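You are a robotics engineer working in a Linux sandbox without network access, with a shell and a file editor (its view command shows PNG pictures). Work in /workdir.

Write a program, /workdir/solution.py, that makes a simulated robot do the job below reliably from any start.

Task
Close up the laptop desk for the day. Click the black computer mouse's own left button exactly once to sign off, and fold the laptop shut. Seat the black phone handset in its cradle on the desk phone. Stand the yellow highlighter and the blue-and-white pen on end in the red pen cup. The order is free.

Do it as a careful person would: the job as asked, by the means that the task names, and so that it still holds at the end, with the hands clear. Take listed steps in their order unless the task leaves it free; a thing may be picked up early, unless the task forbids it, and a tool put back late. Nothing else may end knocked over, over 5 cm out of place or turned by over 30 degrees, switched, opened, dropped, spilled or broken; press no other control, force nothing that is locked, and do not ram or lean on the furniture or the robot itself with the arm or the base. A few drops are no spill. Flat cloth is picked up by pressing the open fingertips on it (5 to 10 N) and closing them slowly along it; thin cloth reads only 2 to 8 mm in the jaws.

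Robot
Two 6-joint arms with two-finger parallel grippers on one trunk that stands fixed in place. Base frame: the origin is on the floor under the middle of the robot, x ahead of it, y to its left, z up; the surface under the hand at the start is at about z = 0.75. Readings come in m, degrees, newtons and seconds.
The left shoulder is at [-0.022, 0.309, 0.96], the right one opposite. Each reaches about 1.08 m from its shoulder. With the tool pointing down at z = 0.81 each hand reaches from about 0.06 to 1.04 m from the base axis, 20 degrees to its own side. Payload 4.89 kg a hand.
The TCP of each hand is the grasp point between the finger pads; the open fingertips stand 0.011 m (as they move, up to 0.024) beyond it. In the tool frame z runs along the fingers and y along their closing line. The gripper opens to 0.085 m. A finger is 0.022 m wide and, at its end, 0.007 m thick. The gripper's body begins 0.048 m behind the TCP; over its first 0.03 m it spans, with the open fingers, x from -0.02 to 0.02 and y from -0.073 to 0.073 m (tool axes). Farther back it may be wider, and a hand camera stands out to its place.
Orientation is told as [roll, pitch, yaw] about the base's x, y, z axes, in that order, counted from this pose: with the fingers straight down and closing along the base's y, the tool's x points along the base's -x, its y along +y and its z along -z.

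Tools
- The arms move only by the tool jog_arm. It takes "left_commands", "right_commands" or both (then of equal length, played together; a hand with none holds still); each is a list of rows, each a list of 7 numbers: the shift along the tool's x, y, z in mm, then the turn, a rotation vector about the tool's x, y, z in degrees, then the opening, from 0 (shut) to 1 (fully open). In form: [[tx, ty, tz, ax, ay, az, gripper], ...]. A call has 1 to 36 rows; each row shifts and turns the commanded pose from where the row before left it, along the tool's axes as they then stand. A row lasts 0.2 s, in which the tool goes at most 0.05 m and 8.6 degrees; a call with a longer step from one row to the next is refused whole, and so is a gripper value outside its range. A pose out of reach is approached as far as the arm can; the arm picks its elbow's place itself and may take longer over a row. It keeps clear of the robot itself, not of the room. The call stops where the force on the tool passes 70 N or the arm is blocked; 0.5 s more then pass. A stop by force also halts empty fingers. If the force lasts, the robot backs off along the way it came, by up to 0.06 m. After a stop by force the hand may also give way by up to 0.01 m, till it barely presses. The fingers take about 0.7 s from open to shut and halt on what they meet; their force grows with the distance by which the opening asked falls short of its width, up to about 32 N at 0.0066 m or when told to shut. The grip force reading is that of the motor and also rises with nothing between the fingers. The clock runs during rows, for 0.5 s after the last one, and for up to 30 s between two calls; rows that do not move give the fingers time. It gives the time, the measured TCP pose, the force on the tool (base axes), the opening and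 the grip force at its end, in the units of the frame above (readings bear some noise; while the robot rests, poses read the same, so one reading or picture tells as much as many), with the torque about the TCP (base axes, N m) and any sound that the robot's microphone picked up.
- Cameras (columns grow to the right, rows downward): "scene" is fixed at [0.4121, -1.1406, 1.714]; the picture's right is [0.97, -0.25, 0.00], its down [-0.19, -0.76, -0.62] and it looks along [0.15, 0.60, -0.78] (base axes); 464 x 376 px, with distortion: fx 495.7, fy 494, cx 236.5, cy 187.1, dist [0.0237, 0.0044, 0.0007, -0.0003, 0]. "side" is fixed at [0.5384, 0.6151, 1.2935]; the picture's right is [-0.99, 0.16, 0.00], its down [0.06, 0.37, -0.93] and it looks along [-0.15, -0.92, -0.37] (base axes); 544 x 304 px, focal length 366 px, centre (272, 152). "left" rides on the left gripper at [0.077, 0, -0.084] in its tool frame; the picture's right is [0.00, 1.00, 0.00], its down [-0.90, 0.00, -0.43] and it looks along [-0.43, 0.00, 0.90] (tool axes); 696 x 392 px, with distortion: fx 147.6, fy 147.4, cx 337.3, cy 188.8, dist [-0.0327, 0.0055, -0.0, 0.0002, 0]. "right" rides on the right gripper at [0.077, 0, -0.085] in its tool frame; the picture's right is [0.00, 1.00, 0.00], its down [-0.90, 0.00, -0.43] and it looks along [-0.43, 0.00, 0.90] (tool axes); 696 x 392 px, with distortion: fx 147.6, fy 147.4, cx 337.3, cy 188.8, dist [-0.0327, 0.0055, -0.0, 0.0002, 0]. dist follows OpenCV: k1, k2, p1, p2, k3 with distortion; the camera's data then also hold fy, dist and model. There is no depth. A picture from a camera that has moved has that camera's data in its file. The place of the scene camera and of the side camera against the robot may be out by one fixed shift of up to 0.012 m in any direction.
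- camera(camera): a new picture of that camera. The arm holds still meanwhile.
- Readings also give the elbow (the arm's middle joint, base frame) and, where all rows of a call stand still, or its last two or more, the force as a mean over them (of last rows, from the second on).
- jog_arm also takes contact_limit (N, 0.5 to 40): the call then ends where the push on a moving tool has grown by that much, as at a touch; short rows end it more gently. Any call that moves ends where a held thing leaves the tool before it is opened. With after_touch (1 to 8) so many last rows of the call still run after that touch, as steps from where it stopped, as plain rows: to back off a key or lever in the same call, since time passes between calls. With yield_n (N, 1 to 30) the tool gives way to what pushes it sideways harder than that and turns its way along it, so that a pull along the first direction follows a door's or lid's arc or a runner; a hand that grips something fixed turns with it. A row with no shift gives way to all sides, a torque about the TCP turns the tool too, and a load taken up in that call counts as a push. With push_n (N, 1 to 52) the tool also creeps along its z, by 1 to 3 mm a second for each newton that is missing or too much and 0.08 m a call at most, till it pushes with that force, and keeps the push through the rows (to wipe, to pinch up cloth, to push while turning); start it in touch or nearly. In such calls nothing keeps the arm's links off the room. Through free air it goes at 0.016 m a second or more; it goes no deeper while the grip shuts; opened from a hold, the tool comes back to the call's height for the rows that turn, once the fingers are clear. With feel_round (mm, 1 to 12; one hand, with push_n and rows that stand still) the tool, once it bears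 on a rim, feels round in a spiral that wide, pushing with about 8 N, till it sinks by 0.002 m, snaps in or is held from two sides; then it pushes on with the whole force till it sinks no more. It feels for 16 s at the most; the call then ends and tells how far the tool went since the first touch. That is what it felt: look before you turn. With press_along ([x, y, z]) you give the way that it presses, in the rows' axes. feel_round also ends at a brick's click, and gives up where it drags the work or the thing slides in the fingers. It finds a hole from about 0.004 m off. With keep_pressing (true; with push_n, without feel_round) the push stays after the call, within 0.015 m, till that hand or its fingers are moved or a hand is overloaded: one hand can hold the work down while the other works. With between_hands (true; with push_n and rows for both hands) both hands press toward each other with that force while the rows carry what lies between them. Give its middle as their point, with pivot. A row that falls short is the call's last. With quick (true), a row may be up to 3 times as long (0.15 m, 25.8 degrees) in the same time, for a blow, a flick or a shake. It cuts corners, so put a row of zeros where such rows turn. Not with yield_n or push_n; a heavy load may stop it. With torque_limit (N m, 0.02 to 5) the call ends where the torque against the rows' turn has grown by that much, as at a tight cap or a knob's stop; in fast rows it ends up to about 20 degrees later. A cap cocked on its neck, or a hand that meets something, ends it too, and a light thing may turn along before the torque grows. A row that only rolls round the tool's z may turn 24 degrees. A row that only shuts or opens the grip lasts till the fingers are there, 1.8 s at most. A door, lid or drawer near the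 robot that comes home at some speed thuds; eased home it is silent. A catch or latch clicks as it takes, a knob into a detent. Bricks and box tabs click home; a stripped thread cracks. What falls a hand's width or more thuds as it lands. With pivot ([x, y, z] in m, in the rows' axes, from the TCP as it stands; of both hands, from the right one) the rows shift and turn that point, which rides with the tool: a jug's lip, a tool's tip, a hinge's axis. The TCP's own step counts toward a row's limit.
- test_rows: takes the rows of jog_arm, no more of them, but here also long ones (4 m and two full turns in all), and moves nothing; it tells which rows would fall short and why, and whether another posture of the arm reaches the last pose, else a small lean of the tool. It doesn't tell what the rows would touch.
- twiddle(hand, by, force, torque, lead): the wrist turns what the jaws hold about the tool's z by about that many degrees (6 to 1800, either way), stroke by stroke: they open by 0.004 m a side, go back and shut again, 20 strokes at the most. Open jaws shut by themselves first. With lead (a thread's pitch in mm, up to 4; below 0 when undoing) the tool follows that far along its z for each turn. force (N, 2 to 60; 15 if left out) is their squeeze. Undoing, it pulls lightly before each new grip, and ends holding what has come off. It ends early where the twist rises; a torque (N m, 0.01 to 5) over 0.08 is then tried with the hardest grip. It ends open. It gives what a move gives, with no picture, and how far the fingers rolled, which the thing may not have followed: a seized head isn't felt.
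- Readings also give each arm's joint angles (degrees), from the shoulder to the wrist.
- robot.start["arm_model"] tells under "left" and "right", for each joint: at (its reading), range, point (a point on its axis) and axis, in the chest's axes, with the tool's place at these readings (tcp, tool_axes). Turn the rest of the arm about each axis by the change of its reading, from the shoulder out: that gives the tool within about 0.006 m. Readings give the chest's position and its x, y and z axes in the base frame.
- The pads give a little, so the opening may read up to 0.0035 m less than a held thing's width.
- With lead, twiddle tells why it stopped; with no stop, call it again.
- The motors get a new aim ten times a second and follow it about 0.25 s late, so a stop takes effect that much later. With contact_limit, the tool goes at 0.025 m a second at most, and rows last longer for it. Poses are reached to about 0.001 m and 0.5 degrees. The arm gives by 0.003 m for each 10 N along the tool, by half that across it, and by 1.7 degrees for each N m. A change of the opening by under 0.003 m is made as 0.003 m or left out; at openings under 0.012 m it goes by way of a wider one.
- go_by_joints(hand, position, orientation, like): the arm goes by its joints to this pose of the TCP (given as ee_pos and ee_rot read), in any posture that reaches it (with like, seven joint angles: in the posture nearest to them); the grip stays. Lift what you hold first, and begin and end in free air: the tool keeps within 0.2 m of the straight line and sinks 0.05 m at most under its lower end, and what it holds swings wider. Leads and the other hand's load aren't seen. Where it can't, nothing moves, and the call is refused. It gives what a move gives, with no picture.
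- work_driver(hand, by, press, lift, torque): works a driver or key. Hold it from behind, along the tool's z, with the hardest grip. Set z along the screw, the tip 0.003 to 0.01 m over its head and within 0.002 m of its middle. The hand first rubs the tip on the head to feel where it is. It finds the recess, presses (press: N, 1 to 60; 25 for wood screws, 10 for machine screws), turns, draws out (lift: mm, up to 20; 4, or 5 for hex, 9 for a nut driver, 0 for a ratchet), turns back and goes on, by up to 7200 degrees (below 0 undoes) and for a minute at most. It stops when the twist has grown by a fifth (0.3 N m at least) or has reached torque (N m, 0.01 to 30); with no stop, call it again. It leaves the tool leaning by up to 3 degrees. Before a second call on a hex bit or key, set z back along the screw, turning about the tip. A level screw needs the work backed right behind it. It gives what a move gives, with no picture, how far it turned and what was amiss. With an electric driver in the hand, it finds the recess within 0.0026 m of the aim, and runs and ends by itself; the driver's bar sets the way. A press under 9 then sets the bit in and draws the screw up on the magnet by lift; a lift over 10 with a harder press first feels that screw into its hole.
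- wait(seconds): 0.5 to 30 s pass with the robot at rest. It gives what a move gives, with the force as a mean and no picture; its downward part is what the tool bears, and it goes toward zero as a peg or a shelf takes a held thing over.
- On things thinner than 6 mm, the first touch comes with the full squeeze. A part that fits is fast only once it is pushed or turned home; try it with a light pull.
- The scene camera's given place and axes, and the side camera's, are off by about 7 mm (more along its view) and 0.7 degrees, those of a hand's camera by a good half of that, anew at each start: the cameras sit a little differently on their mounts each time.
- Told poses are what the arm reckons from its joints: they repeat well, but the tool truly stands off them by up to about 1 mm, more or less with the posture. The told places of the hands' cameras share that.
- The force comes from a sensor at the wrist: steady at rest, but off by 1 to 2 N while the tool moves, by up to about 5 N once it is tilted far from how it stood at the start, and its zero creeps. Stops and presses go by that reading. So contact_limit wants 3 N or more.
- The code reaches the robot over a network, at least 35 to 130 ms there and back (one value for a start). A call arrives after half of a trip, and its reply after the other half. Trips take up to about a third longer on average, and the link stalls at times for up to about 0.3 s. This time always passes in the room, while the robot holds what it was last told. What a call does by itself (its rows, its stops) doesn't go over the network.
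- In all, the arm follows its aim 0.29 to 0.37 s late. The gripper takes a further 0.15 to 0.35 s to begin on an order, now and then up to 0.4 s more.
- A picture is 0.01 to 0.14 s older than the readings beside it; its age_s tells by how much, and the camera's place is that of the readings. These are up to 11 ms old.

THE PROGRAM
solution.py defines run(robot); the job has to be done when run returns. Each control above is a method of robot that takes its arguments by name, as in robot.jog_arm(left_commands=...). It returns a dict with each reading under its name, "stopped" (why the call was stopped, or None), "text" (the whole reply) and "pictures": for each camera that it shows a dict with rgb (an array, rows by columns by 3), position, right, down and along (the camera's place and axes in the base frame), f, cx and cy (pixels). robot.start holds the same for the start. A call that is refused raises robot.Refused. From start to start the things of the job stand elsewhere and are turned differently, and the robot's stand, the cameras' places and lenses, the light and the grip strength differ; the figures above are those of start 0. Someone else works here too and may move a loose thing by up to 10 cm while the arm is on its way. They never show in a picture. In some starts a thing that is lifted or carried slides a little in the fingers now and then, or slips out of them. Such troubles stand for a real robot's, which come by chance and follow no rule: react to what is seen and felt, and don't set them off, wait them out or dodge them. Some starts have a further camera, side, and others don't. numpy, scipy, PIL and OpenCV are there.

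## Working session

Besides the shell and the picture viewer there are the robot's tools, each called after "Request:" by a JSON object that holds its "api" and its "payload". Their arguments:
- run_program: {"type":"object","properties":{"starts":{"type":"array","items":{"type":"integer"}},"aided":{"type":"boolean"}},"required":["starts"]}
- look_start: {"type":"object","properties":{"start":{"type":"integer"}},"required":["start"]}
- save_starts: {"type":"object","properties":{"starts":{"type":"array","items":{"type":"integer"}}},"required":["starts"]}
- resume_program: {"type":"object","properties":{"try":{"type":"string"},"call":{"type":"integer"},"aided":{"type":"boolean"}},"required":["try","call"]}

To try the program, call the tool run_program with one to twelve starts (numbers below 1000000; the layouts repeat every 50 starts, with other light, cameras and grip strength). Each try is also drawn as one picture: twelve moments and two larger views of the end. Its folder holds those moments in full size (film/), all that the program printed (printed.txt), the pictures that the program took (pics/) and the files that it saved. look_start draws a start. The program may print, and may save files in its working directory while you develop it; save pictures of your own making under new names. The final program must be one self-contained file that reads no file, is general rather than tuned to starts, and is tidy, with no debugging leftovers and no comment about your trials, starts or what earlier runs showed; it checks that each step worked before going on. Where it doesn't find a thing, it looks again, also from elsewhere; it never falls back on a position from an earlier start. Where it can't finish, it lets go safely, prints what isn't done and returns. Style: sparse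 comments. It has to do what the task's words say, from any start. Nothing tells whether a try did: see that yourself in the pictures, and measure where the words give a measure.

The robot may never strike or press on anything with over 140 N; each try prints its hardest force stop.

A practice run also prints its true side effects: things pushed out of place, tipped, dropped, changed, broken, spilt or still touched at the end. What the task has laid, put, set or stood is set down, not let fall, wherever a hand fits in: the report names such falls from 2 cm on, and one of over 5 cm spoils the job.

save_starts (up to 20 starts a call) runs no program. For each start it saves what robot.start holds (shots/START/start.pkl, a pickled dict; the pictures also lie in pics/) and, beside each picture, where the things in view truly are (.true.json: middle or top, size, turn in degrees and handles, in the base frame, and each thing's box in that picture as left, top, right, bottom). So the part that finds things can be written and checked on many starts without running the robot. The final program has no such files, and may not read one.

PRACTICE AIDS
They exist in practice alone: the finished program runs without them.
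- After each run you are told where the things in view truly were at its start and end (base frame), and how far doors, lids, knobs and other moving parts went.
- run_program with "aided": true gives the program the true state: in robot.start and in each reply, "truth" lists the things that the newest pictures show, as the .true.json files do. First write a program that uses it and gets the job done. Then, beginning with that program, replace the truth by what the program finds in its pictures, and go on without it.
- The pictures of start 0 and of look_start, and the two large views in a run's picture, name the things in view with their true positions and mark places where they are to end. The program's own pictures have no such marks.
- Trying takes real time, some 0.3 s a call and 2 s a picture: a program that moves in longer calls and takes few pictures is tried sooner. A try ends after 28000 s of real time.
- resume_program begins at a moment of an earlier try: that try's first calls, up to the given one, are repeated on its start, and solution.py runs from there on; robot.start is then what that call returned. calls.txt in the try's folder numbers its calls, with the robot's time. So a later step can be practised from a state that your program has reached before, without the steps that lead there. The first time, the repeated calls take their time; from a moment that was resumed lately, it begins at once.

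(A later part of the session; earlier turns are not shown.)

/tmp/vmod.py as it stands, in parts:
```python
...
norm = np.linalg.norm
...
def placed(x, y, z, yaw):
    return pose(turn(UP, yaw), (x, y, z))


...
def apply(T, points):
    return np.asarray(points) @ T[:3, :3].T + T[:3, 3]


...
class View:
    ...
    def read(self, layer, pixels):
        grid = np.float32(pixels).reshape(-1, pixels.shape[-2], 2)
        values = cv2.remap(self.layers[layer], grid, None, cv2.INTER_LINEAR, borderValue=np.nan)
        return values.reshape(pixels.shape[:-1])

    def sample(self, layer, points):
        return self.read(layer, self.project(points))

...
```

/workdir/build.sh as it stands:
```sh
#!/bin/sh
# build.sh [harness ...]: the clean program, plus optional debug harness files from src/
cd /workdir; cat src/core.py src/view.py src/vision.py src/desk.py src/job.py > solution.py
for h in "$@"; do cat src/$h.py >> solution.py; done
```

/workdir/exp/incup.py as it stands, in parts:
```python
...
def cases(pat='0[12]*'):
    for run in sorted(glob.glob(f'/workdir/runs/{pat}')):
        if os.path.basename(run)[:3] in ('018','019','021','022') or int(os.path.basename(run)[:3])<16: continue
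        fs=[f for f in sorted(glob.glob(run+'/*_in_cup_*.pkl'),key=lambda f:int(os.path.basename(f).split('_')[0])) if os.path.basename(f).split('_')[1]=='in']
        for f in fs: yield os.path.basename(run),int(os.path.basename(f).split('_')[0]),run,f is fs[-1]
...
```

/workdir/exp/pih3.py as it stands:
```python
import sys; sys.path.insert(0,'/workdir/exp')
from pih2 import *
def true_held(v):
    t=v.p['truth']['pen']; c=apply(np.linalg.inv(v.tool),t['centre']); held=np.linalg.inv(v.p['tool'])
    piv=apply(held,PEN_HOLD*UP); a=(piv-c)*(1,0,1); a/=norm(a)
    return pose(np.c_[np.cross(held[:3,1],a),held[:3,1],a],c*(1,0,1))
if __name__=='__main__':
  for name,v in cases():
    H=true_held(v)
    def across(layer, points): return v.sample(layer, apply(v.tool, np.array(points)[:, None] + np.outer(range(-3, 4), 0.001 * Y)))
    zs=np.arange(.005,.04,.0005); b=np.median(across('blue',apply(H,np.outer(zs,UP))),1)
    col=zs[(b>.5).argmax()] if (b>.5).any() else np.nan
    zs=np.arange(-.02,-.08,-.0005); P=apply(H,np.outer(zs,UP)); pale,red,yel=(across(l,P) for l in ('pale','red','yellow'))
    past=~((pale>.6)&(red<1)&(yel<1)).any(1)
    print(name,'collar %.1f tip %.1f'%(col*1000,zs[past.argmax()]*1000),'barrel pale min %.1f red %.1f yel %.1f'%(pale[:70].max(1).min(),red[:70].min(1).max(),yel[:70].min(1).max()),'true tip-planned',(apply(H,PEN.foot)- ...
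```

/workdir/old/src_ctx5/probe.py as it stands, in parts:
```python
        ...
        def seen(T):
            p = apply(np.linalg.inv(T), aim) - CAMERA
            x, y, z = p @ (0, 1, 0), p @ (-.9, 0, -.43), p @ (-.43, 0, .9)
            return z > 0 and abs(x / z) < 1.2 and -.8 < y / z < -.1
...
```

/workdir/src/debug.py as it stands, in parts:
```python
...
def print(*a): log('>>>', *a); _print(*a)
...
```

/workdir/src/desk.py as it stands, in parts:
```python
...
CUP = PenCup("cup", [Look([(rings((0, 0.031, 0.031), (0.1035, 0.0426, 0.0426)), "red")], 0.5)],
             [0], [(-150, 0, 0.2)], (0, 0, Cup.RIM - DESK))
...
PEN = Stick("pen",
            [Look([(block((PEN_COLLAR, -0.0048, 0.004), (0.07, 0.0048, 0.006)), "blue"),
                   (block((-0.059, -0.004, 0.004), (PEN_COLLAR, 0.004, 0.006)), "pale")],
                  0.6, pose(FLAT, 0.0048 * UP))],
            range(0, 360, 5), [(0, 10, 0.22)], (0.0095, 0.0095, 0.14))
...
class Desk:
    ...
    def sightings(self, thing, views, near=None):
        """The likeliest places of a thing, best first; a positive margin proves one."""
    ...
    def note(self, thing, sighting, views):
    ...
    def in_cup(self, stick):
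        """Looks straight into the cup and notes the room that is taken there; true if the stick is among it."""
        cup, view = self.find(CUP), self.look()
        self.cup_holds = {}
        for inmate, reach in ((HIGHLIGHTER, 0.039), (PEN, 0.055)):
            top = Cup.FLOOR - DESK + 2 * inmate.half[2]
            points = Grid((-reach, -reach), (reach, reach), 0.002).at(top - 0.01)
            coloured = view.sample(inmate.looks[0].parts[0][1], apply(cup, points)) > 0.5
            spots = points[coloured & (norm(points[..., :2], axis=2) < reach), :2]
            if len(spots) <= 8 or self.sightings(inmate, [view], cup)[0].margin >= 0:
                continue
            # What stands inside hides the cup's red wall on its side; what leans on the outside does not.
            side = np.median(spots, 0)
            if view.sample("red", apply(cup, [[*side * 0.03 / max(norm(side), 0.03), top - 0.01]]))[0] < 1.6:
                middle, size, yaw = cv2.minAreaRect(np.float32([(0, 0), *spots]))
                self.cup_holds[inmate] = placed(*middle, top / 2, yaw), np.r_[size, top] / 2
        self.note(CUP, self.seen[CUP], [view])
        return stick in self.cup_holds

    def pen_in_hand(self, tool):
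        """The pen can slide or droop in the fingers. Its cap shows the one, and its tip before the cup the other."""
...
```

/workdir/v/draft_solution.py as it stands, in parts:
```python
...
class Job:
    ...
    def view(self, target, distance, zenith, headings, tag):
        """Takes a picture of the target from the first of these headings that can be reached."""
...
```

```bash
cd /workdir && python3 - <<'E'
s=open('src/desk.py').read()
a=s.index('            if len(spots) <= 8 or self.sightings'); b=s.index('        self.note(CUP, self.seen[CUP], [view])')
s=s[:a]+'''            if len(spots) <= 8 or self.sightings(inmate, [view], cup)[0].margin >= 0:
                continue
            # What stands inside hides the cup's red wall on its side; what leans on the outside does not.
            side = np.median(spots, 0)
            wall = np.r_[side * 0.03 / max(norm(side), 0.03), top - 0.01]
            if view.sample("red", apply(cup, [wall]))[0] > 1.6:
                continue
            middle, size, yaw = cv2.minAreaRect(np.float32([(0, 0), *spots]))
            self.cup_holds[inmate] = placed(*middle, top / 2, yaw), np.r_[size, top] / 2
'''+s[b:]
open('src/desk.py','w').write(s)
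E
./build.sh; cat > exp/pih4.py <<'E'
import sys; sys.path.insert(0,'/workdir/exp')
from pih3 import *
class D(Desk):
    def __init__(s,v): s.v=v
    def look(s): return s.v
for name,v in cases():
    tool=v.p['tool']; r=D(v).pen_in_hand(tool); H=true_held(v)
    tip=lambda h: apply(h,PEN.foot)*1000
    print(name,'moved %.0f'%norm(tip(np.linalg.inv(r))-tip(np.linalg.inv(tool))),'true moved %.0f'%norm(tip(H)-tip(np.linalg.inv(tool))),'err',(tip(np.linalg.inv(r))-tip(H)).round(0))
E
cat tools/vt.py | head -20; OMP_NUM_THREADS=1 python3 exp/pih4.py; OMP_NUM_THREADS=1 python3 exp/incup2.py
```

```text
"""test helpers: builds the module from src and loads runs as Views"""
import sys,types,time,warnings; sys.path.insert(0,'/workdir/tools')
from runs import *; from mont import mont
import cv2
src=''.join(open(f'/workdir/src/{n}.py').read() for n in('core','view','vision','desk') if os.path.exists(f'/workdir/src/{n}.py'))
open('/tmp/vmod.py','w').write(src); sys.path.insert(0,'/tmp'); from vmod import *; import vmod
np.set_printoptions(precision=1,suppress=True,linewidth=200)
RUNS=sorted(glob.glob('/workdir/runs/00[89]_*'))
def mount_of(run,L):
    f='/workdir/v/mount_'+os.path.basename(run)+'.npy'
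    if not os.path.exists(f): np.save(f,find_mount([View(p,p['pose'],p['width'],np.eye(4)) for p in L if p['tag']=='survey']))
    return np.load(f)
def views(run,tags=None):
    L=looks(run); M=mount_of(run,L); out=[]
    for p in L:
        if tags is None or p['tag'] in tags:
            v=View(p,p['pose'],p['width'],M); v.p=p; v.tag=p['tag']; v.truth=p['truth']; out.append(v)
    return out
def six(M): return np.r_[M[:3,3]*1000,Rotation.from_matrix(M[:3,:3]).as_rotvec(degrees=True)*10]
def show(v,gamma=.6): return (255*(v.p['rgb'][:,:,::-1]/255.)**gamma).astype(np.uint8)
023_start2021 moved 2 true moved 1 err [-0. -0.  2.]
023_start2073 moved 2 true moved 1 err [ 1. -0.  2.]
023_start2124 moved 2 true moved 1 err [-1. -0.  2.]
023_start2175 moved 2 true moved 2 err [-0. -0.  1.]
023_start2228 moved 0 true moved 1 err [ 1. -1. -0.]
023_start2279 moved 6 true moved 3 err [0. 0. 5.]
023_start2330 moved 2 true moved 1 err [ 2.  1. -2.]
023_start2382 moved 0 true moved 1 err [-0.  1.  1.]
023_start2434 moved 0 true moved 1 err [ 1.  1. -0.]
023_start2486 moved 2 true moved 2 err [ 3. -0. -3.]
023_start2537 moved 0 true moved 1 err [ 1.  0. -1.]
023_start2589 moved 0 true moved 3 err [3. 0. 1.]
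024_start2279 moved 4 true moved 3 err [-0.  0. -1.]
024_start2279 moved 6 true moved 6 err [-1.  0. -0.]
024_start3014 moved 0 true moved 3 err [-0. -0.  3.]
024_start3014 moved 8 true moved 5 err [-2. -0.  2.]
024_start3036 moved 44 true moved 44 err [ 1. -1.  1.]
('highlighter', True) 230 fewest 100
   023_start2021 46 150 150 1.1 1.1 1.1
   016_start226 54 168 168 1.0 1.0 1.0
   016_start226 56 168 168 1.0 1.0 1.0
   016_start281 45 139 139 1.0 1.0 1.0
   016_start281 47 138 138 1.0 1.0 1.0
('pen', True) 131 fewest 29
   020_start1260 75 30 19 0.7 -0.2 -1.4
   020_start1260 73 29 18 0.1 -0.8 -2.0
   016_start67 44 35 18 -0.2 -0.9 -1.7
   017_start120 46 34 14 -0.6 -0.9 -1.1
   017_start120 48 36 16 -0.3 -0.9 -1.4
('pen', False) 20 fewest 15
   020_start1518 55 27 7 1.7 2.2 2.6
   020_start1518 57 31 9 2.7 2.6 1.2
   024_start3036 72 27 5 2.5 2.8 2.8
   024_start3036 93 26 6 2.9 2.9 3.0
   024_start3036 84 27 7 2.9 3.0 3.1
```

```bash
cd /workdir && ./build.sh && awk 'length>120' solution.py; OMP_NUM_THREADS=1 timeout 500 python3 tools/mockrun.py 0-2 2>&1 | tail -8; ./build.sh debug; cat tools/brief.py | head -30
```

```text
0  rows 755 cpu 7 | hs tilt 20 sc 0.012 | lid y0.00 t50 x-1 | hig t60 d0 tool16 | pen t40 d0 tool44 | chk | All done.
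1  rows 749 cpu 7 | hs tilt 20 sc 0.012 | lid y0.00 t50 x-1 | hig t60 d0 tool16 | pen t40 d0 tool44 | chk | All done.
2  rows 743 cpu 7 | hs tilt 20 sc 0.012 | lid y0.00 t50 x-1 | hig t60 d0 tool16 | pen t30 d0 tool54 | chk | All done.
"""brief.py RUNGLOB: the noteworthy lines of each log"""
import sys,glob,re
for f in sorted(glob.glob(f'/workdir/runs/{sys.argv[1]}*/log.txt')):
    print('==',f.split('/')[-2])
    for l in open(f):
        l=l.rstrip(); m=re.search(r'see (\w+) pic (\d+) (\d) views look (\d) margin (\S+)/(\S+) \[(.*)\]',l)
        if m:
            try: e=[abs(float(x)) for x in m[7].split()]
            except ValueError: continue
            mg,o=float(m[5]),float(m[6]); tour=int(m[3])>=5
            if mg<-.12 and m[1] in('pen','highlighter') and not tour and max(e[:2])>20: continue
            if (mg<.06 or mg<o+.1 or max(e[:2])>(6 if tour else 4) or e[2]>(8 if tour else 4)): print(l[:120])
        elif re.search('>>>|STOP|thud',l) or ('moved' in l and not re.search('moved (phone handset|highlighter|pen) ',l)) or 'in_cradle False' in l: print(l[:170])
        elif 'feel 4 touch' in l and 'uvz' in l and '[-3' not in l.split('uvz')[1][:5] and '[-2' not in l.split('uvz')[1][:5]: print(l[:190])
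```

Request:
{"api": "run_program", "payload": {"starts": [4001,4054,4107,4160,4213,4266,4319,4372,4425,4478,4531,4586], "aided": true}}

```text
start 4001: the program ran to its end; ended at 325 s after 188 calls; force stops 0; side effects: none; picture: runs/025_start4001/film.png
truly, at the start (base frame, m): computer mouse left key middle [0.457, -0.577, 0.784], slid to -0.0 (shut 0.0, open 0.002); phone handset middle [0.64, -0.671, 0.825], turned 103.0 degrees; phone cradle top [0.889, -0.853, 0.762], turned -140.0 degrees; laptop lid middle [0.916, -0.56, 0.879], turned to 75.0 degrees (shut 0.0, open 125.0); highlighter middle [0.414, -0.369, 0.758], turned 178.0 degrees; pen cup middle [0.337, -0.273, 0.803], turned 89.0 degrees; pen middle [0.41, -0.06, 0.755], turned -180.0 degrees; computer mouse right key middle [0.468, -0.597, 0.784], slid to -0.0 (shut 0.0, open 0.002); highlighter cap middle [0.383, -0.368, 0.758], turned 178.0 degrees; computer mouse middle [0.44, -0.6, 0.771], turned -60.0 degrees; mouse mat middle [0.435, -0.56, 0.751], turned -80.0 degrees
truly, at the end (base frame, m): computer mouse left key middle [0.457, -0.577, 0.784], slid to -0.0 (shut 0.0, open 0.002); phone handset middle [0.888, -0.856, 0.837], turned 40.0 degrees; phone cradle top [0.889, -0.853, 0.762], turned -140.0 degrees; laptop lid middle [0.835, -0.56, 0.775], turned to -0.0 degrees (shut 0.0, open 125.0); highlighter middle [0.337, -0.29, 0.799], turned -91.0 degrees; pen cup middle [0.337, -0.273, 0.803], turned 89.0 degrees; pen middle [0.329, -0.245, 0.824], turned -165.0 degrees; highlighter cap middle [0.337, -0.281, 0.77], turned -91.0 degrees; mouse mat middle [0.435, -0.56, 0.751], turned -80.0 degrees; keyboard right alt key middle [0.583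, -0.198, 0.767], slid to -0.0 (shut 0.0, open 0.003); keyboard right ctrl key middle [0.593, -0.23, 0.767], slid to -0.0 (shut 0.0, open 0.003); keyboard left key middle [0.604, -0.266, 0.767], slid to -0.0 (shut 0.0, open 0.003); keyboard down key middle [0.61, -0.285, 0.767], slid to -0.0 (shut 0.0, open 0.003); keyboard space key middle [0.56, -0.121, 0.767], slid to -0.0 (shut 0.0, open 0.003); keyboard right key middle [0.615, -0.303, 0.767], slid to -0.0 (shut 0.0, open 0.003); computer mouse middle [0.44, -0.6, 0.771], turned -60.0 degrees
truly, parts that move: computer mouse left key slides from 0 (shut) to 2 (open) mm: -0 at the start, -0 to -0 on the way, -0 at the end; laptop lid turns from 0 (shut) to 125 (open) degrees: 75 at the start, -0 to 75 on the way, -0 at the end; computer mouse right key slides from 0 (shut) to 2 (open) mm: -0 at the start, -0 to -0 on the way, -0 at the end; laser copier power key slides from 0 (shut) to 3 (open) mm: -0 at the start, -0 to -0 on the way, -0 at the end; desk stapler arm turns from 0 (shut) to 8 (open) degrees: -0 at the start, -0 to -0 on the way, -0 at the end; keyboard pad plus key slides from 0 (shut) to 3 (open) mm: -0 at the start, -0 to -0 on the way, -0 at the end; keyboard pad point key slides from 0 (shut) to 3 (open) mm: -0 at the start, -0 to -0 on the way, -0 at the end; keyboard pad minus key slides from 0 (shut) to 3 (open) mm: -0 at the start, -0 to -0 on the way, -0 at the end
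Setback: the laptop has moved
All done.

start 4054: the program ran to its end; ended at 317 s after 188 calls; force stops 0; side effects: none; picture: runs/025_start4054/film.png
truly, at the start (base frame, m): computer mouse left key middle [0.407, -0.527, 0.784], slid to -0.0 (shut 0.0, open 0.002); phone handset middle [0.526, -0.447, 0.825], turned -127.0 degrees; phone cradle top [0.839, -0.803, 0.762], turned -140.0 degrees; laptop lid middle [0.866, -0.51, 0.879], turned to 75.0 degrees (shut 0.0, open 125.0); highlighter middle [0.364, -0.319, 0.758], turned 178.0 degrees; pen cup middle [0.343, -0.221, 0.803], turned -95.0 degrees; pen middle [0.36, -0.01, 0.755], turned -180.0 degrees; laser copier power key middle [0.556, -0.775, 0.988], slid to -0.0 (shut 0.0, open 0.003); laser copier scan key middle [0.388, -0.909, 0.988], slid to -0.0 (shut 0.0, open 0.003); computer mouse right key middle [0.418, -0.547, 0.784], slid to -0.0 (shut 0.0, open 0.002); computer mouse middle [0.39, -0.55, 0.771], turned -60.0 degrees; task lamp head middle [0.713, -0.625, 1.356], turned to -0.0 degrees (shut -30.0, open 40.0); laser copier copy key middle [0.353, -0.937, 0.988], slid to -0.0 (shut 0.0, open 0.003); copier toner door middle [0.458, -0.868, 0.848], turned to 0.0 degrees (shut 0.0, open 90.0); desk stapler arm middle [0.368, -0.79, 0.791], turned to -0.0 degrees (shut 0.0, open 8.0); mouse mat middle [0.385, -0.51, 0.751], turned -80.0 degrees
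truly, at the end (base frame, m): computer mouse left key middle [0.407, -0.528, 0.784], slid to -0.0 (shut 0.0, open 0.002); phone handset middle [0.838, -0.806, 0.837], turned -140.0 degrees; phone cradle top [0.839, -0.803, 0.762], turned -140.0 degrees; laptop lid middle [0.785, -0.51, 0.775], turned to -0.0 degrees (shut 0.0, open 125.0); highlighter middle [0.35, -0.236, 0.799], turned -60.0 degrees; pen cup middle [0.343, -0.221, 0.803], turned -95.0 degrees; pen middle [0.334, -0.193, 0.824], turned -165.0 degrees; highlighter cap middle [0.346, -0.23, 0.77], turned -60.0 degrees; keyboard right ctrl key middle [0.543, -0.18, 0.767], slid to -0.0 (shut 0.0, open 0.003); keyboard right alt key middle [0.533, -0.148, 0.767], slid to -0.0 (shut 0.0, open 0.003); keyboard left key middle [0.554, -0.216, 0.767], slid to -0.0 (shut 0.0, open 0.003); keyboard down key middle [0.56, -0.235, 0.767], slid to -0.0 (shut 0.0, open 0.003); keyboard right key middle [0.565, -0.253, 0.767], slid to -0.0 (shut 0.0, open 0.003); keyboard right shift key middle [0.563, -0.176, 0.768], slid to -0.0 (shut 0.0, open 0.003); mouse mat middle [0.385, -0.51, 0.751], turned -80.0 degrees; keyboard slash key middle [0.555, -0.15, 0.768], slid to -0.0 (shut 0.0, open 0.003)
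truly, parts that move: computer mouse left key slides from 0 (shut) to 2 (open) mm: -0 at the start, -0 to -0 on the way, -0 at the end; laptop lid turns from 0 (shut) to 125 (open) degrees: 75 at the start, -0 to 75.2 on the way, -0 at the end; laser copier power key slides from 0 (shut) to 3 (open) mm: -0 at the start, -0 to -0 on the way, -0 at the end; laser copier scan key slides from 0 (shut) to 3 (open) mm: -0 at the start, -0 to -0 on the way, -0 at the end; computer mouse right key slides from 0 (shut) to 2 (open) mm: -0 at the start, -0 to -0 on the way, -0 at the end; task lamp head turns from -30 (shut) to 40 (open) degrees: -0 at the start, -0 to -0 on the way, -0 at the end; laser copier copy key slides from 0 (shut) to 3 (open) mm: -0 at the start, -0 to -0 on the way, -0 at the end; copier toner door turns from 0 (shut) to 90 (open) degrees: 0 at the start, 0 to 0 on the way, -0 at the end
Setback: the laptop has moved
All done.

start 4107: the program ran to its end; ended at 531 s after 326 calls; force stops 0; side effects: none; picture: runs/025_start4107/film.png
truly, at the start (base frame, m): computer mouse left key middle [0.457, -0.577, 0.784], slid to -0.0 (shut 0.0, open 0.002); phone handset middle [0.501, -0.731, 0.825], turned 56.0 degrees; phone cradle top [0.889, -0.853, 0.762], turned -140.0 degrees; laptop lid middle [0.916, -0.56, 0.879], turned to 75.0 degrees (shut 0.0, open 125.0); highlighter middle [0.414, -0.369, 0.758], turned 178.0 degrees; pen cup middle [0.325, -0.228, 0.803], turned 141.0 degrees; pen middle [0.41, -0.06, 0.755], turned -180.0 degrees; task lamp head middle [0.763, -0.675, 1.356], turned to -0.0 degrees (shut -30.0, open 40.0); laser copier power key middle [0.606, -0.825, 0.988], slid to -0.0 (shut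 0.0, open 0.003); computer mouse right key middle [0.468, -0.597, 0.784], slid to -0.0 (shut 0.0, open 0.002); computer mouse middle [0.44, -0.6, 0.771], turned -60.0 degrees; mouse mat middle [0.435, -0.56, 0.751], turned -80.0 degrees
truly, at the end (base frame, m): computer mouse left key middle [0.457, -0.578, 0.784], slid to -0.0 (shut 0.0, open 0.002); phone handset middle [0.888, -0.856, 0.837], turned -140.0 degrees; phone cradle top [0.889, -0.853, 0.762], turned -140.0 degrees; laptop lid middle [0.835, -0.56, 0.775], turned to -0.0 degrees (shut 0.0, open 125.0); highlighter middle [0.329, -0.244, 0.799], turned -75.0 degrees; pen cup middle [0.325, -0.228, 0.803], turned 141.0 degrees; pen middle [0.316, -0.2, 0.824], turned -165.0 degrees; highlighter cap middle [0.326, -0.235, 0.77], turned -75.0 degrees; keyboard right alt key middle [0.583, -0.198, 0.767], slid to -0.0 (shut 0.0, open 0.003); keyboard space key middle [0.56, -0.121, 0.767], slid to -0.0 (shut 0.0, open 0.003); keyboard right ctrl key middle [0.593, -0.23, 0.767], slid to -0.0 (shut 0.0, open 0.003); keyboard left key middle [0.604, -0.266, 0.767], slid to -0.0 (shut 0.0, open 0.003); keyboard down key middle [0.61, -0.285, 0.767], slid to -0.0 (shut 0.0, open 0.003); keyboard alt key middle [0.536, -0.043, 0.767], slid to -0.0 (shut 0.0, open 0.003); keyboard right shift key middle [0.613, -0.226, 0.768], slid to -0.0 (shut 0.0, open 0.003); keyboard right key middle [0.615, -0.303, 0.767], slid to -0.0 (shut 0.0, open 0.003)
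truly, parts that move: computer mouse left key slides from 0 (shut) to 2 (open) mm: -0 at the start, -0 to -0 on the way, -0 at the end; laptop lid turns from 0 (shut) to 125 (open) degrees: 75 at the start, -0 to 75 on the way, -0 at the end; task lamp head turns from -30 (shut) to 40 (open) degrees: -0 at the start, -0 to -0 on the way, -0 at the end; laser copier power key slides from 0 (shut) to 3 (open) mm: -0 at the start, -0 to -0 on the way, -0 at the end; computer mouse right key slides from 0 (shut) to 2 (open) mm: -0 at the start, -0 to -0 on the way, -0 at the end; desk stapler arm turns from 0 (shut) to 8 (open) degrees: -0 at the start, -0 to -0 on the way, -0 at the end; keyboard pad zero key slides from 0 (shut) to 3 (open) mm: -0 at the start, -0 to -0 on the way, -0 at the end; keyboard pad point key slides from 0 (shut) to 3 (open) mm: -0 at the start, -0 to -0 on the way, -0 at the end
Setback: it slipped out of the fingers
Setback: it slipped out of the fingers
Setback: the handset had to be put on a free spot first
Setback: it slipped out of the fingers
Setback: it slipped out of the fingers
All done.

start 4160: the program ran to its end; ended at 326 s after 187 calls; force stops 0; side effects: none; picture: runs/025_start4160/film.png
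truly, at the start (base frame, m): computer mouse left key middle [0.407, -0.577, 0.784], slid to -0.0 (shut 0.0, open 0.002); phone handset middle [0.531, -0.555, 0.825], turned -133.0 degrees; phone cradle top [0.839, -0.853, 0.762], turned -140.0 degrees; laptop lid middle [0.866, -0.56, 0.879], turned to 75.0 degrees (shut 0.0, open 125.0); highlighter middle [0.364, -0.369, 0.758], turned 178.0 degrees; pen cup middle [0.271, -0.279, 0.803], turned -92.0 degrees; pen middle [0.36, -0.06, 0.755], turned -180.0 degrees; laser copier scan key middle [0.388, -0.959, 0.988], slid to -0.0 (shut 0.0, open 0.003); laser copier copy key middle [0.353, -0.987, 0.988], slid to -0.0 (shut 0.0, open 0.003); laser copier power key middle [0.556, -0.825, 0.988], slid to -0.0 (shut 0.0, open 0.003); keyboard alt key middle [0.486, -0.043, 0.767], slid to -0.0 (shut 0.0, open 0.003); keyboard z key middle [0.505, -0.037, 0.768], slid to -0.0 (shut 0.0, open 0.003); keyboard x key middle [0.511, -0.055, 0.768], slid to -0.0 (shut 0.0, open 0.003); copier toner door middle [0.458, -0.918, 0.848], turned to 0.0 degrees (shut 0.0, open 90.0); keyboard ctrl key middle [0.476, -0.012, 0.767], slid to -0.0 (shut 0.0, open 0.003); keyboard c key middle [0.517, -0.073, 0.768], slid to -0.0 (shut 0.0, open 0.003)
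truly, at the end (base frame, m): computer mouse left key middle [0.407, -0.577, 0.784], slid to -0.0 (shut 0.0, open 0.002); phone handset middle [0.838, -0.856, 0.837], turned -140.0 degrees; phone cradle top [0.839, -0.853, 0.762], turned -140.0 degrees; laptop lid middle [0.785, -0.56, 0.775], turned to -0.0 degrees (shut 0.0, open 125.0); highlighter middle [0.26, -0.294, 0.799], turned -136.0 degrees; pen cup middle [0.271, -0.281, 0.803], turned -91.0 degrees; pen middle [0.255, -0.255, 0.824], turned -150.0 degrees; highlighter cap middle [0.266, -0.289, 0.77], turned -136.0 degrees; keyboard right alt key middle [0.533, -0.198, 0.767], slid to -0.0 (shut 0.0, open 0.003); keyboard space key middle [0.51, -0.121, 0.767], slid to -0.0 (shut 0.0, open 0.003); keyboard right ctrl key middle [0.543, -0.23, 0.767], slid to -0.0 (shut 0.0, open 0.003); keyboard left key middle [0.554, -0.266, 0.767], slid to -0.0 (shut 0.0, open 0.003); mouse mat middle [0.385, -0.56, 0.751], turned -80.0 degrees; keyboard down key middle [0.56, -0.285, 0.767], slid to -0.0 (shut 0.0, open 0.003); keyboard comma key middle [0.544, -0.164, 0.768], slid to -0.0 (shut 0.0, open 0.003); keyboard point key middle [0.55, -0.182, 0.768], slid to -0.0 (shut 0.0, open 0.003)
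truly, parts that move: computer mouse left key slides from 0 (shut) to 2 (open) mm: -0 at the start, -0 to -0 on the way, -0 at the end; laptop lid turns from 0 (shut) to 125 (open) degrees: 75 at the start, -0 to 75 on the way, -0 at the end; laser copier scan key slides from 0 (shut) to 3 (open) mm: -0 at the start, -0 to -0 on the way, -0 at the end; laser copier copy key slides from 0 (shut) to 3 (open) mm: -0 at the start, -0 to -0 on the way, -0 at the end; laser copier power key slides from 0 (shut) to 3 (open) mm: -0 at the start, -0 to -0 on the way, -0 at the end; keyboard alt key slides from 0 (shut) to 3 (open) mm: -0 at the start, -0 to -0 on the way, -0 at the end; keyboard z key slides from 0 (shut) to 3 (open) mm: -0 at the start, -0 to -0 on the way, -0 at the end; keyboard x key slides from 0 (shut) to 3 (open) mm: -0 at the start, -0 to -0 on the way, -0 at the end
All done.

start 4213: the program ran to its end; ended at 351 s after 211 calls; force stops 0; side effects: none; picture: runs/025_start4213/film.png
truly, at the start (base frame, m): computer mouse left key middle [0.407, -0.528, 0.784], slid to -0.0 (shut 0.0, open 0.002); phone handset middle [0.584, -0.54, 0.825], turned -3.0 degrees; phone cradle top [0.839, -0.804, 0.762], turned -140.0 degrees; laptop lid middle [0.866, -0.51, 0.879], turned to 75.0 degrees (shut 0.0, open 125.0); highlighter middle [0.363, -0.319, 0.758], turned 178.0 degrees; pen cup middle [0.337, -0.16, 0.803], turned -98.0 degrees; pen middle [0.36, -0.01, 0.755], turned 180.0 degrees; task lamp head middle [0.712, -0.625, 1.356], turned to -0.0 degrees (shut -30.0, open 40.0); laser copier power key middle [0.556, -0.775, 0.988], slid to -0.0 (shut 0.0, open 0.003); keyboard c key middle [0.517, -0.023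, 0.768], slid to -0.0 (shut 0.0, open 0.003); keyboard x key middle [0.511, -0.005, 0.768], slid to -0.0 (shut 0.0, open 0.003); keyboard alt key middle [0.486, 0.006, 0.767], slid to -0.0 (shut 0.0, open 0.003); keyboard v key middle [0.522, -0.041, 0.768], slid to -0.0 (shut 0.0, open 0.003); keyboard z key middle [0.505, 0.013, 0.768], slid to -0.0 (shut 0.0, open 0.003); keyboard space key middle [0.51, -0.071, 0.767], slid to -0.0 (shut 0.0, open 0.003); keyboard d key middle [0.534, -0.01, 0.769], slid to -0.0 (shut 0.0, open 0.003)
truly, at the end (base frame, m): computer mouse left key middle [0.407, -0.528, 0.784], slid to -0.0 (shut 0.0, open 0.002); phone handset middle [0.838, -0.806, 0.837], turned 39.0 degrees; phone cradle top [0.839, -0.804, 0.762], turned -140.0 degrees; laptop lid middle [0.785, -0.51, 0.775], turned to -0.0 degrees (shut 0.0, open 125.0); highlighter middle [0.351, -0.171, 0.799], turned -45.0 degrees; pen cup middle [0.338, -0.16, 0.803], turned -97.0 degrees; pen middle [0.331, -0.131, 0.824], turned -166.0 degrees; highlighter cap middle [0.345, -0.165, 0.77], turned -45.0 degrees; keyboard right alt key middle [0.533, -0.148, 0.767], slid to -0.0 (shut 0.0, open 0.003); keyboard right ctrl key middle [0.543, -0.18, 0.767], slid to -0.0 (shut 0.0, open 0.003); keyboard space key middle [0.51, -0.071, 0.767], slid to -0.0 (shut 0.0, open 0.003); keyboard left key middle [0.554, -0.217, 0.767], slid to -0.0 (shut 0.0, open 0.003); keyboard point key middle [0.55, -0.132, 0.768], slid to -0.0 (shut 0.0, open 0.003); keyboard comma key middle [0.544, -0.114, 0.768], slid to -0.0 (shut 0.0, open 0.003); keyboard slash key middle [0.555, -0.15, 0.768], slid to -0.0 (shut 0.0, open 0.003); keyboard down key middle [0.56, -0.235, 0.767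], slid to -0.0 (shut 0.0, open 0.003)
truly, parts that move: computer mouse left key slides from 0 (shut) to 2 (open) mm: -0 at the start, -0 to -0 on the way, -0 at the end; laptop lid turns from 0 (shut) to 125 (open) degrees: 75 at the start, -0 to 75.5 on the way, -0 at the end; task lamp head turns from -30 (shut) to 40 (open) degrees: -0 at the start, -0 to -0 on the way, -0 at the end; laser copier power key slides from 0 (shut) to 3 (open) mm: -0 at the start, -0 to -0 on the way, -0 at the end; keyboard c key slides from 0 (shut) to 3 (open) mm: -0 at the start, -0 to -0 on the way, -0 at the end; keyboard x key slides from 0 (shut) to 3 (open) mm: -0 at the start, -0 to -0 on the way, -0 at the end; keyboard alt key slides from 0 (shut) to 3 (open) mm: -0 at the start, -0 to -0 on the way, -0 at the end; keyboard v key slides from 0 (shut) to 3 (open) mm: -0 at the start, -0 to -0 on the way, -0 at the end
Setback: the fingers missed the pen
All done.

start 4266: the program ran to its end; ended at 355 s after 214 calls; force stops 0; side effects: none; picture: runs/025_start4266/film.png
truly, at the start (base frame, m): computer mouse left key middle [0.407, -0.528, 0.784], slid to -0.0 (shut 0.0, open 0.002); phone handset middle [0.62, -0.69, 0.825], turned 92.0 degrees; phone cradle top [0.839, -0.804, 0.762], turned -140.0 degrees; laptop lid middle [0.866, -0.51, 0.879], turned to 75.0 degrees (shut 0.0, open 125.0); highlighter middle [0.363, -0.319, 0.758], turned 178.0 degrees; pen cup middle [0.291, -0.217, 0.803], turned 149.0 degrees; pen middle [0.36, -0.01, 0.755], turned 180.0 degrees; laser copier power key middle [0.556, -0.775, 0.988], slid to -0.0 (shut 0.0, open 0.003); task lamp head middle [0.712, -0.625, 1.356], turned to -0.0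 degrees (shut -30.0, open 40.0); keyboard c key middle [0.517, -0.023, 0.768], slid to -0.0 (shut 0.0, open 0.003); keyboard v key middle [0.522, -0.041, 0.768], slid to -0.0 (shut 0.0, open 0.003); keyboard space key middle [0.51, -0.071, 0.767], slid to -0.0 (shut 0.0, open 0.003); keyboard x key middle [0.511, -0.005, 0.768], slid to -0.0 (shut 0.0, open 0.003); keyboard b key middle [0.528, -0.059, 0.768], slid to -0.0 (shut 0.0, open 0.003); keyboard alt key middle [0.486, 0.006, 0.767], slid to -0.0 (shut 0.0, open 0.003); keyboard f key middle [0.539, -0.028, 0.769], slid to -0.0 (shut 0.0, open 0.003)
truly, at the end (base frame, m): computer mouse left key middle [0.407, -0.528, 0.784], slid to -0.0 (shut 0.0, open 0.002); phone handset middle [0.838, -0.805, 0.837], turned -140.0 degrees; phone cradle top [0.839, -0.804, 0.762], turned -140.0 degrees; laptop lid middle [0.785, -0.51, 0.775], turned to -0.0 degrees (shut 0.0, open 125.0); highlighter middle [0.291, -0.234, 0.799], turned -90.0 degrees; pen cup middle [0.291, -0.217, 0.803], turned 149.0 degrees; pen middle [0.275, -0.192, 0.824], turned 151.0 degrees; highlighter cap middle [0.291, -0.225, 0.77], turned -90.0 degrees; mouse mat middle [0.385, -0.51, 0.751], turned -80.0 degrees; keyboard right alt key middle [0.533, -0.148, 0.767], slid to -0.0 (shut 0.0, open 0.003); keyboard right ctrl key middle [0.543, -0.18, 0.767], slid to -0.0 (shut 0.0, open 0.003); keyboard left key middle [0.554, -0.217, 0.767], slid to -0.0 (shut 0.0, open 0.003); keyboard down key middle [0.56, -0.235, 0.767], slid to -0.0 (shut 0.0, open 0.003); keyboard space key middle [0.51, -0.071, 0.767], slid to -0.0 (shut 0.0, open 0.003); keyboard right key middle [0.565, -0.253, 0.767], slid to -0.0 (shut 0.0, open 0.003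); keyboard slash key middle [0.555, -0.15, 0.768], slid to -0.0 (shut 0.0, open 0.003)
truly, parts that move: computer mouse left key slides from 0 (shut) to 2 (open) mm: -0 at the start, -0 to -0 on the way, -0 at the end; laptop lid turns from 0 (shut) to 125 (open) degrees: 75 at the start, -0 to 75 on the way, -0 at the end; laser copier power key slides from 0 (shut) to 3 (open) mm: -0 at the start, -0 to -0 on the way, -0 at the end; task lamp head turns from -30 (shut) to 40 (open) degrees: -0 at the start, -0 to -0 on the way, -0 at the end; keyboard c key slides from 0 (shut) to 3 (open) mm: -0 at the start, -0 to -0 on the way, -0 at the end; keyboard v key slides from 0 (shut) to 3 (open) mm: -0 at the start, -0 to -0 on the way, -0 at the end; keyboard space key slides from 0 (shut) to 3 (open) mm: -0 at the start, -0 to -0 on the way, -0 at the end; keyboard x key slides from 0 (shut) to 3 (open) mm: -0 at the start, -0 to -0 on the way, -0 at the end
Setback: it slipped out of the fingers
All done.

start 4319: the program ran to its end; ended at 326 s after 183 calls; force stops 0; side effects: none; picture: runs/025_start4319/film.png
truly, at the start (base frame, m): computer mouse left key middle [0.407, -0.578, 0.784], slid to -0.0 (shut 0.0, open 0.002); phone handset middle [0.602, -0.603, 0.825], turned 164.0 degrees; phone cradle top [0.839, -0.854, 0.762], turned -140.0 degrees; laptop lid middle [0.866, -0.56, 0.879], turned to 75.0 degrees (shut 0.0, open 125.0); highlighter middle [0.363, -0.369, 0.758], turned 178.0 degrees; pen cup middle [0.317, -0.268, 0.803], turned 149.0 degrees; pen middle [0.36, -0.06, 0.755], turned 180.0 degrees; keyboard shift key middle [0.497, -0.008, 0.768], slid to -0.0 (shut 0.0, open 0.003); keyboard ctrl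 key middle [0.476, -0.012, 0.767], slid to -0.0 (shut 0.0, open 0.003); keyboard caps key middle [0.515, 0.002, 0.769], slid to -0.0 (shut 0.0, open 0.003); keyboard z key middle [0.505, -0.037, 0.768], slid to -0.0 (shut 0.0, open 0.003); keyboard a key middle [0.523, -0.023, 0.769], slid to -0.0 (shut 0.0, open 0.003); keyboard tab key middle [0.534, 0.011, 0.77], slid to -0.0 (shut 0.0, open 0.003); keyboard alt key middle [0.486, -0.044, 0.767], slid to -0.0 (shut 0.0, open 0.003); keyboard q key middle [0.541, -0.012, 0.77], slid to -0.0 (shut 0.0, open 0.003); keyboard s key middle [0.528, -0.042, 0.769], slid to -0.0 (shut 0.0, open 0.003)
truly, at the end (base frame, m): computer mouse left key middle [0.407, -0.578, 0.784], slid to -0.0 (shut 0.0, open 0.002); phone handset middle [0.835, -0.853, 0.837], turned -140.0 degrees; phone cradle top [0.838, -0.854, 0.762], turned -140.0 degrees; laptop lid middle [0.785, -0.56, 0.775], turned to -0.0 degrees (shut 0.0, open 125.0); highlighter middle [0.314, -0.285, 0.799], turned -104.0 degrees; pen cup middle [0.317, -0.268, 0.803], turned 149.0 degrees; pen middle [0.302, -0.243, 0.824], turned -151.0 degrees; highlighter cap middle [0.316, -0.276, 0.77], turned -104.0 degrees; keyboard right ctrl key middle [0.543, -0.23, 0.767], slid to -0.0 (shut 0.0, open 0.003); keyboard right alt key middle [0.533, -0.198, 0.767], slid to -0.0 (shut 0.0, open 0.003); keyboard left key middle [0.554, -0.267, 0.767], slid to -0.0 (shut 0.0, open 0.003); keyboard down key middle [0.56, -0.285, 0.767], slid to -0.0 (shut 0.0, open 0.003); mouse mat middle [0.385, -0.56, 0.751], turned -80.0 degrees; keyboard right key middle [0.565, -0.303, 0.767], slid to -0.0 (shut 0.0, open 0.003); keyboard space key middle [0.51, -0.121, 0.767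], slid to -0.0 (shut 0.0, open 0.003); keyboard slash key middle [0.555, -0.2, 0.768], slid to -0.0 (shut 0.0, open 0.003)
truly, parts that move: computer mouse left key slides from 0 (shut) to 2 (open) mm: -0 at the start, -0 to -0 on the way, -0 at the end; laptop lid turns from 0 (shut) to 125 (open) degrees: 75 at the start, -0 to 75 on the way, -0 at the end; keyboard shift key slides from 0 (shut) to 3 (open) mm: -0 at the start, -0 to -0 on the way, -0 at the end; keyboard ctrl key slides from 0 (shut) to 3 (open) mm: -0 at the start, -0 to -0 on the way, -0 at the end; keyboard caps key slides from 0 (shut) to 3 (open) mm: -0 at the start, -0 to -0 on the way, -0 at the end; keyboard z key slides from 0 (shut) to 3 (open) mm: -0 at the start, -0 to -0 on the way, -0 at the end; keyboard a key slides from 0 (shut) to 3 (open) mm: -0 at the start, -0 to -0 on the way, -0 at the end; keyboard tab key slides from 0 (shut) to 3 (open) mm: -0 at the start, -0 to -0 on the way, -0 at the end
All done.

start 4372: the program ran to its end; ended at 323 s after 179 calls; force stops 0; side effects: none; picture: runs/025_start4372/film.png
truly, at the start (base frame, m): computer mouse left key middle [0.457, -0.578, 0.784], slid to -0.0 (shut 0.0, open 0.002); phone handset middle [0.658, -0.701, 0.825], turned 2.0 degrees; phone cradle top [0.889, -0.854, 0.762], turned -140.0 degrees; laptop lid middle [0.916, -0.56, 0.879], turned to 75.0 degrees (shut 0.0, open 125.0); highlighter middle [0.413, -0.369, 0.758], turned 178.0 degrees; pen cup middle [0.329, -0.081, 0.803], turned -129.0 degrees; pen middle [0.41, -0.06, 0.755], turned 180.0 degrees; laser copier power key middle [0.606, -0.825, 0.988], slid to -0.0 (shut 0.0, open 0.003); computer mouse right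 key middle [0.468, -0.597, 0.784], slid to -0.0 (shut 0.0, open 0.002); task lamp head middle [0.762, -0.675, 1.356], turned to -0.0 degrees (shut -30.0, open 40.0); computer mouse middle [0.44, -0.6, 0.771], turned -60.0 degrees; mouse mat middle [0.435, -0.56, 0.751], turned -80.0 degrees; keyboard pad plus key middle [0.64, -0.384, 0.767], slid to -0.0 (shut 0.0, open 0.003); keyboard pad point key middle [0.635, -0.366, 0.767], slid to -0.0 (shut 0.0, open 0.003); keyboard pad minus key middle [0.66, -0.378, 0.768], slid to -0.0 (shut 0.0, open 0.003); highlighter cap middle [0.383, -0.368, 0.758], turned 178.0 degrees
truly, at the end (base frame, m): computer mouse left key middle [0.457, -0.578, 0.784], slid to -0.0 (shut 0.0, open 0.002); phone handset middle [0.886, -0.854, 0.837], turned 40.0 degrees; phone cradle top [0.889, -0.854, 0.762], turned -140.0 degrees; laptop lid middle [0.835, -0.56, 0.775], turned to -0.0 degrees (shut 0.0, open 125.0); highlighter middle [0.343, -0.091, 0.799], turned -30.0 degrees; pen cup middle [0.329, -0.081, 0.803], turned -129.0 degrees; pen middle [0.322, -0.052, 0.824], turned -165.0 degrees; highlighter cap middle [0.336, -0.087, 0.77], turned -30.0 degrees; keyboard alt key middle [0.536, -0.044, 0.767], slid to -0.0 (shut 0.0, open 0.003); keyboard ctrl key middle [0.526, -0.012, 0.767], slid to -0.0 (shut 0.0, open 0.003); keyboard space key middle [0.56, -0.121, 0.767], slid to -0.0 (shut 0.0, open 0.003); keyboard x key middle [0.561, -0.055, 0.768], slid to -0.0 (shut 0.0, open 0.003); keyboard z key middle [0.555, -0.037, 0.768], slid to -0.0 (shut 0.0, open 0.003); keyboard c key middle [0.567, -0.073, 0.768], slid to -0.0 (shut 0.0, open 0.003); keyboard shift key middle [0.547, -0.008, 0.768], slid to -0.0 (shut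 0.0, open 0.003); keyboard v key middle [0.572, -0.091, 0.768], slid to -0.0 (shut 0.0, open 0.003)
truly, parts that move: computer mouse left key slides from 0 (shut) to 2 (open) mm: -0 at the start, -0 to -0 on the way, -0 at the end; laptop lid turns from 0 (shut) to 125 (open) degrees: 75 at the start, -0 to 75 on the way, -0 at the end; laser copier power key slides from 0 (shut) to 3 (open) mm: -0 at the start, -0 to -0 on the way, -0 at the end; computer mouse right key slides from 0 (shut) to 2 (open) mm: -0 at the start, -0 to -0 on the way, -0 at the end; task lamp head turns from -30 (shut) to 40 (open) degrees: -0 at the start, -0 to -0 on the way, -0 at the end; keyboard pad plus key slides from 0 (shut) to 3 (open) mm: -0 at the start, -0 to -0 on the way, -0 at the end; keyboard pad point key slides from 0 (shut) to 3 (open) mm: -0 at the start, -0 to -0 on the way, -0 at the end; keyboard pad minus key slides from 0 (shut) to 3 (open) mm: -0 at the start, -0 to -0 on the way, -0 at the end
All done.

start 4425: the program ran to its end; ended at 324 s after 186 calls; force stops 0; side effects: none; picture: runs/025_start4425/film.png
truly, at the start (base frame, m): computer mouse left key middle [0.457, -0.578, 0.784], slid to -0.0 (shut 0.0, open 0.002); phone handset middle [0.653, -0.58, 0.825], turned 149.0 degrees; phone cradle top [0.889, -0.854, 0.762], turned -140.0 degrees; laptop lid middle [0.916, -0.56, 0.879], turned to 75.0 degrees (shut 0.0, open 125.0); highlighter middle [0.413, -0.369, 0.758], turned 178.0 degrees; pen cup middle [0.351, -0.23, 0.803], turned 67.0 degrees; pen middle [0.41, -0.06, 0.755], turned 180.0 degrees; highlighter cap middle [0.383, -0.368, 0.758], turned 178.0 degrees; computer mouse right key middle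 [0.468, -0.597, 0.784], slid to -0.0 (shut 0.0, open 0.002); computer mouse middle [0.44, -0.6, 0.771], turned -60.0 degrees; keyboard alt key middle [0.536, -0.044, 0.767], slid to -0.0 (shut 0.0, open 0.003); mouse mat middle [0.435, -0.56, 0.751], turned -80.0 degrees; keyboard ctrl key middle [0.526, -0.012, 0.767], slid to -0.0 (shut 0.0, open 0.003); keyboard z key middle [0.555, -0.037, 0.768], slid to -0.0 (shut 0.0, open 0.003); keyboard shift key middle [0.547, -0.008, 0.768], slid to -0.0 (shut 0.0, open 0.003); keyboard x key middle [0.561, -0.055, 0.768], slid to -0.0 (shut 0.0, open 0.003)
truly, at the end (base frame, m): computer mouse left key middle [0.457, -0.578, 0.784], slid to -0.0 (shut 0.0, open 0.002); phone handset middle [0.887, -0.855, 0.837], turned -141.0 degrees; phone cradle top [0.889, -0.854, 0.762], turned -140.0 degrees; laptop lid middle [0.835, -0.56, 0.775], turned to -0.0 degrees (shut 0.0, open 125.0); highlighter middle [0.36, -0.244, 0.799], turned -59.0 degrees; pen cup middle [0.351, -0.23, 0.803], turned 67.0 degrees; pen middle [0.346, -0.2, 0.824], turned -165.0 degrees; highlighter cap middle [0.355, -0.237, 0.77], turned -59.0 degrees; keyboard right alt key middle [0.583, -0.198, 0.767], slid to -0.0 (shut 0.0, open 0.003); keyboard right ctrl key middle [0.593, -0.23, 0.767], slid to -0.0 (shut 0.0, open 0.003); keyboard space key middle [0.56, -0.121, 0.767], slid to -0.0 (shut 0.0, open 0.003); keyboard left key middle [0.604, -0.267, 0.767], slid to -0.0 (shut 0.0, open 0.003); keyboard comma key middle [0.594, -0.164, 0.768], slid to -0.0 (shut 0.0, open 0.003); keyboard point key middle [0.6, -0.182, 0.768], slid to -0.0 (shut 0.0, open 0.003); keyboard m key middle [0.589, -0.146, 0.768], slid to -0.0 (shut 0.0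, open 0.003); keyboard down key middle [0.61, -0.285, 0.767], slid to -0.0 (shut 0.0, open 0.003)
truly, parts that move: computer mouse left key slides from 0 (shut) to 2 (open) mm: -0 at the start, -0 to -0 on the way, -0 at the end; laptop lid turns from 0 (shut) to 125 (open) degrees: 75 at the start, -0 to 75 on the way, -0 at the end; computer mouse right key slides from 0 (shut) to 2 (open) mm: -0 at the start, -0 to -0 on the way, -0 at the end; keyboard alt key slides from 0 (shut) to 3 (open) mm: -0 at the start, -0 to -0 on the way, -0 at the end; keyboard ctrl key slides from 0 (shut) to 3 (open) mm: -0 at the start, -0 to -0 on the way, -0 at the end; keyboard z key slides from 0 (shut) to 3 (open) mm: -0 at the start, -0 to -0 on the way, -0 at the end; keyboard shift key slides from 0 (shut) to 3 (open) mm: -0 at the start, -0 to -0 on the way, -0 at the end; keyboard x key slides from 0 (shut) to 3 (open) mm: -0 at the start, -0 to -0 on the way, -0 at the end
All done.

start 4478: the program ran to its end; ended at 295 s after 178 calls; force stops 0; side effects: none; picture: runs/025_start4478/film.png
truly, at the start (base frame, m): computer mouse left key middle [0.407, -0.528, 0.784], slid to -0.0 (shut 0.0, open 0.002); phone handset middle [0.567, -0.505, 0.825], turned 110.0 degrees; phone cradle top [0.839, -0.804, 0.762], turned -140.0 degrees; laptop lid middle [0.866, -0.51, 0.879], turned to 75.0 degrees (shut 0.0, open 125.0); highlighter middle [0.363, -0.319, 0.758], turned 178.0 degrees; pen cup middle [0.265, -0.2, 0.803], turned 173.0 degrees; pen middle [0.36, -0.01, 0.755], turned 180.0 degrees; keyboard space key middle [0.51, -0.071, 0.767], slid to -0.0 (shut 0.0, open 0.003); keyboard alt key middle [0.486, 0.006, 0.767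], slid to -0.0 (shut 0.0, open 0.003); keyboard c key middle [0.517, -0.023, 0.768], slid to -0.0 (shut 0.0, open 0.003); keyboard v key middle [0.522, -0.041, 0.768], slid to -0.0 (shut 0.0, open 0.003); keyboard x key middle [0.511, -0.005, 0.768], slid to -0.0 (shut 0.0, open 0.003); keyboard b key middle [0.528, -0.059, 0.768], slid to -0.0 (shut 0.0, open 0.003); keyboard ctrl key middle [0.476, 0.038, 0.767], slid to -0.0 (shut 0.0, open 0.003); keyboard z key middle [0.505, 0.013, 0.768], slid to -0.0 (shut 0.0, open 0.003); keyboard n key middle [0.533, -0.078, 0.768], slid to -0.0 (shut 0.0, open 0.003)
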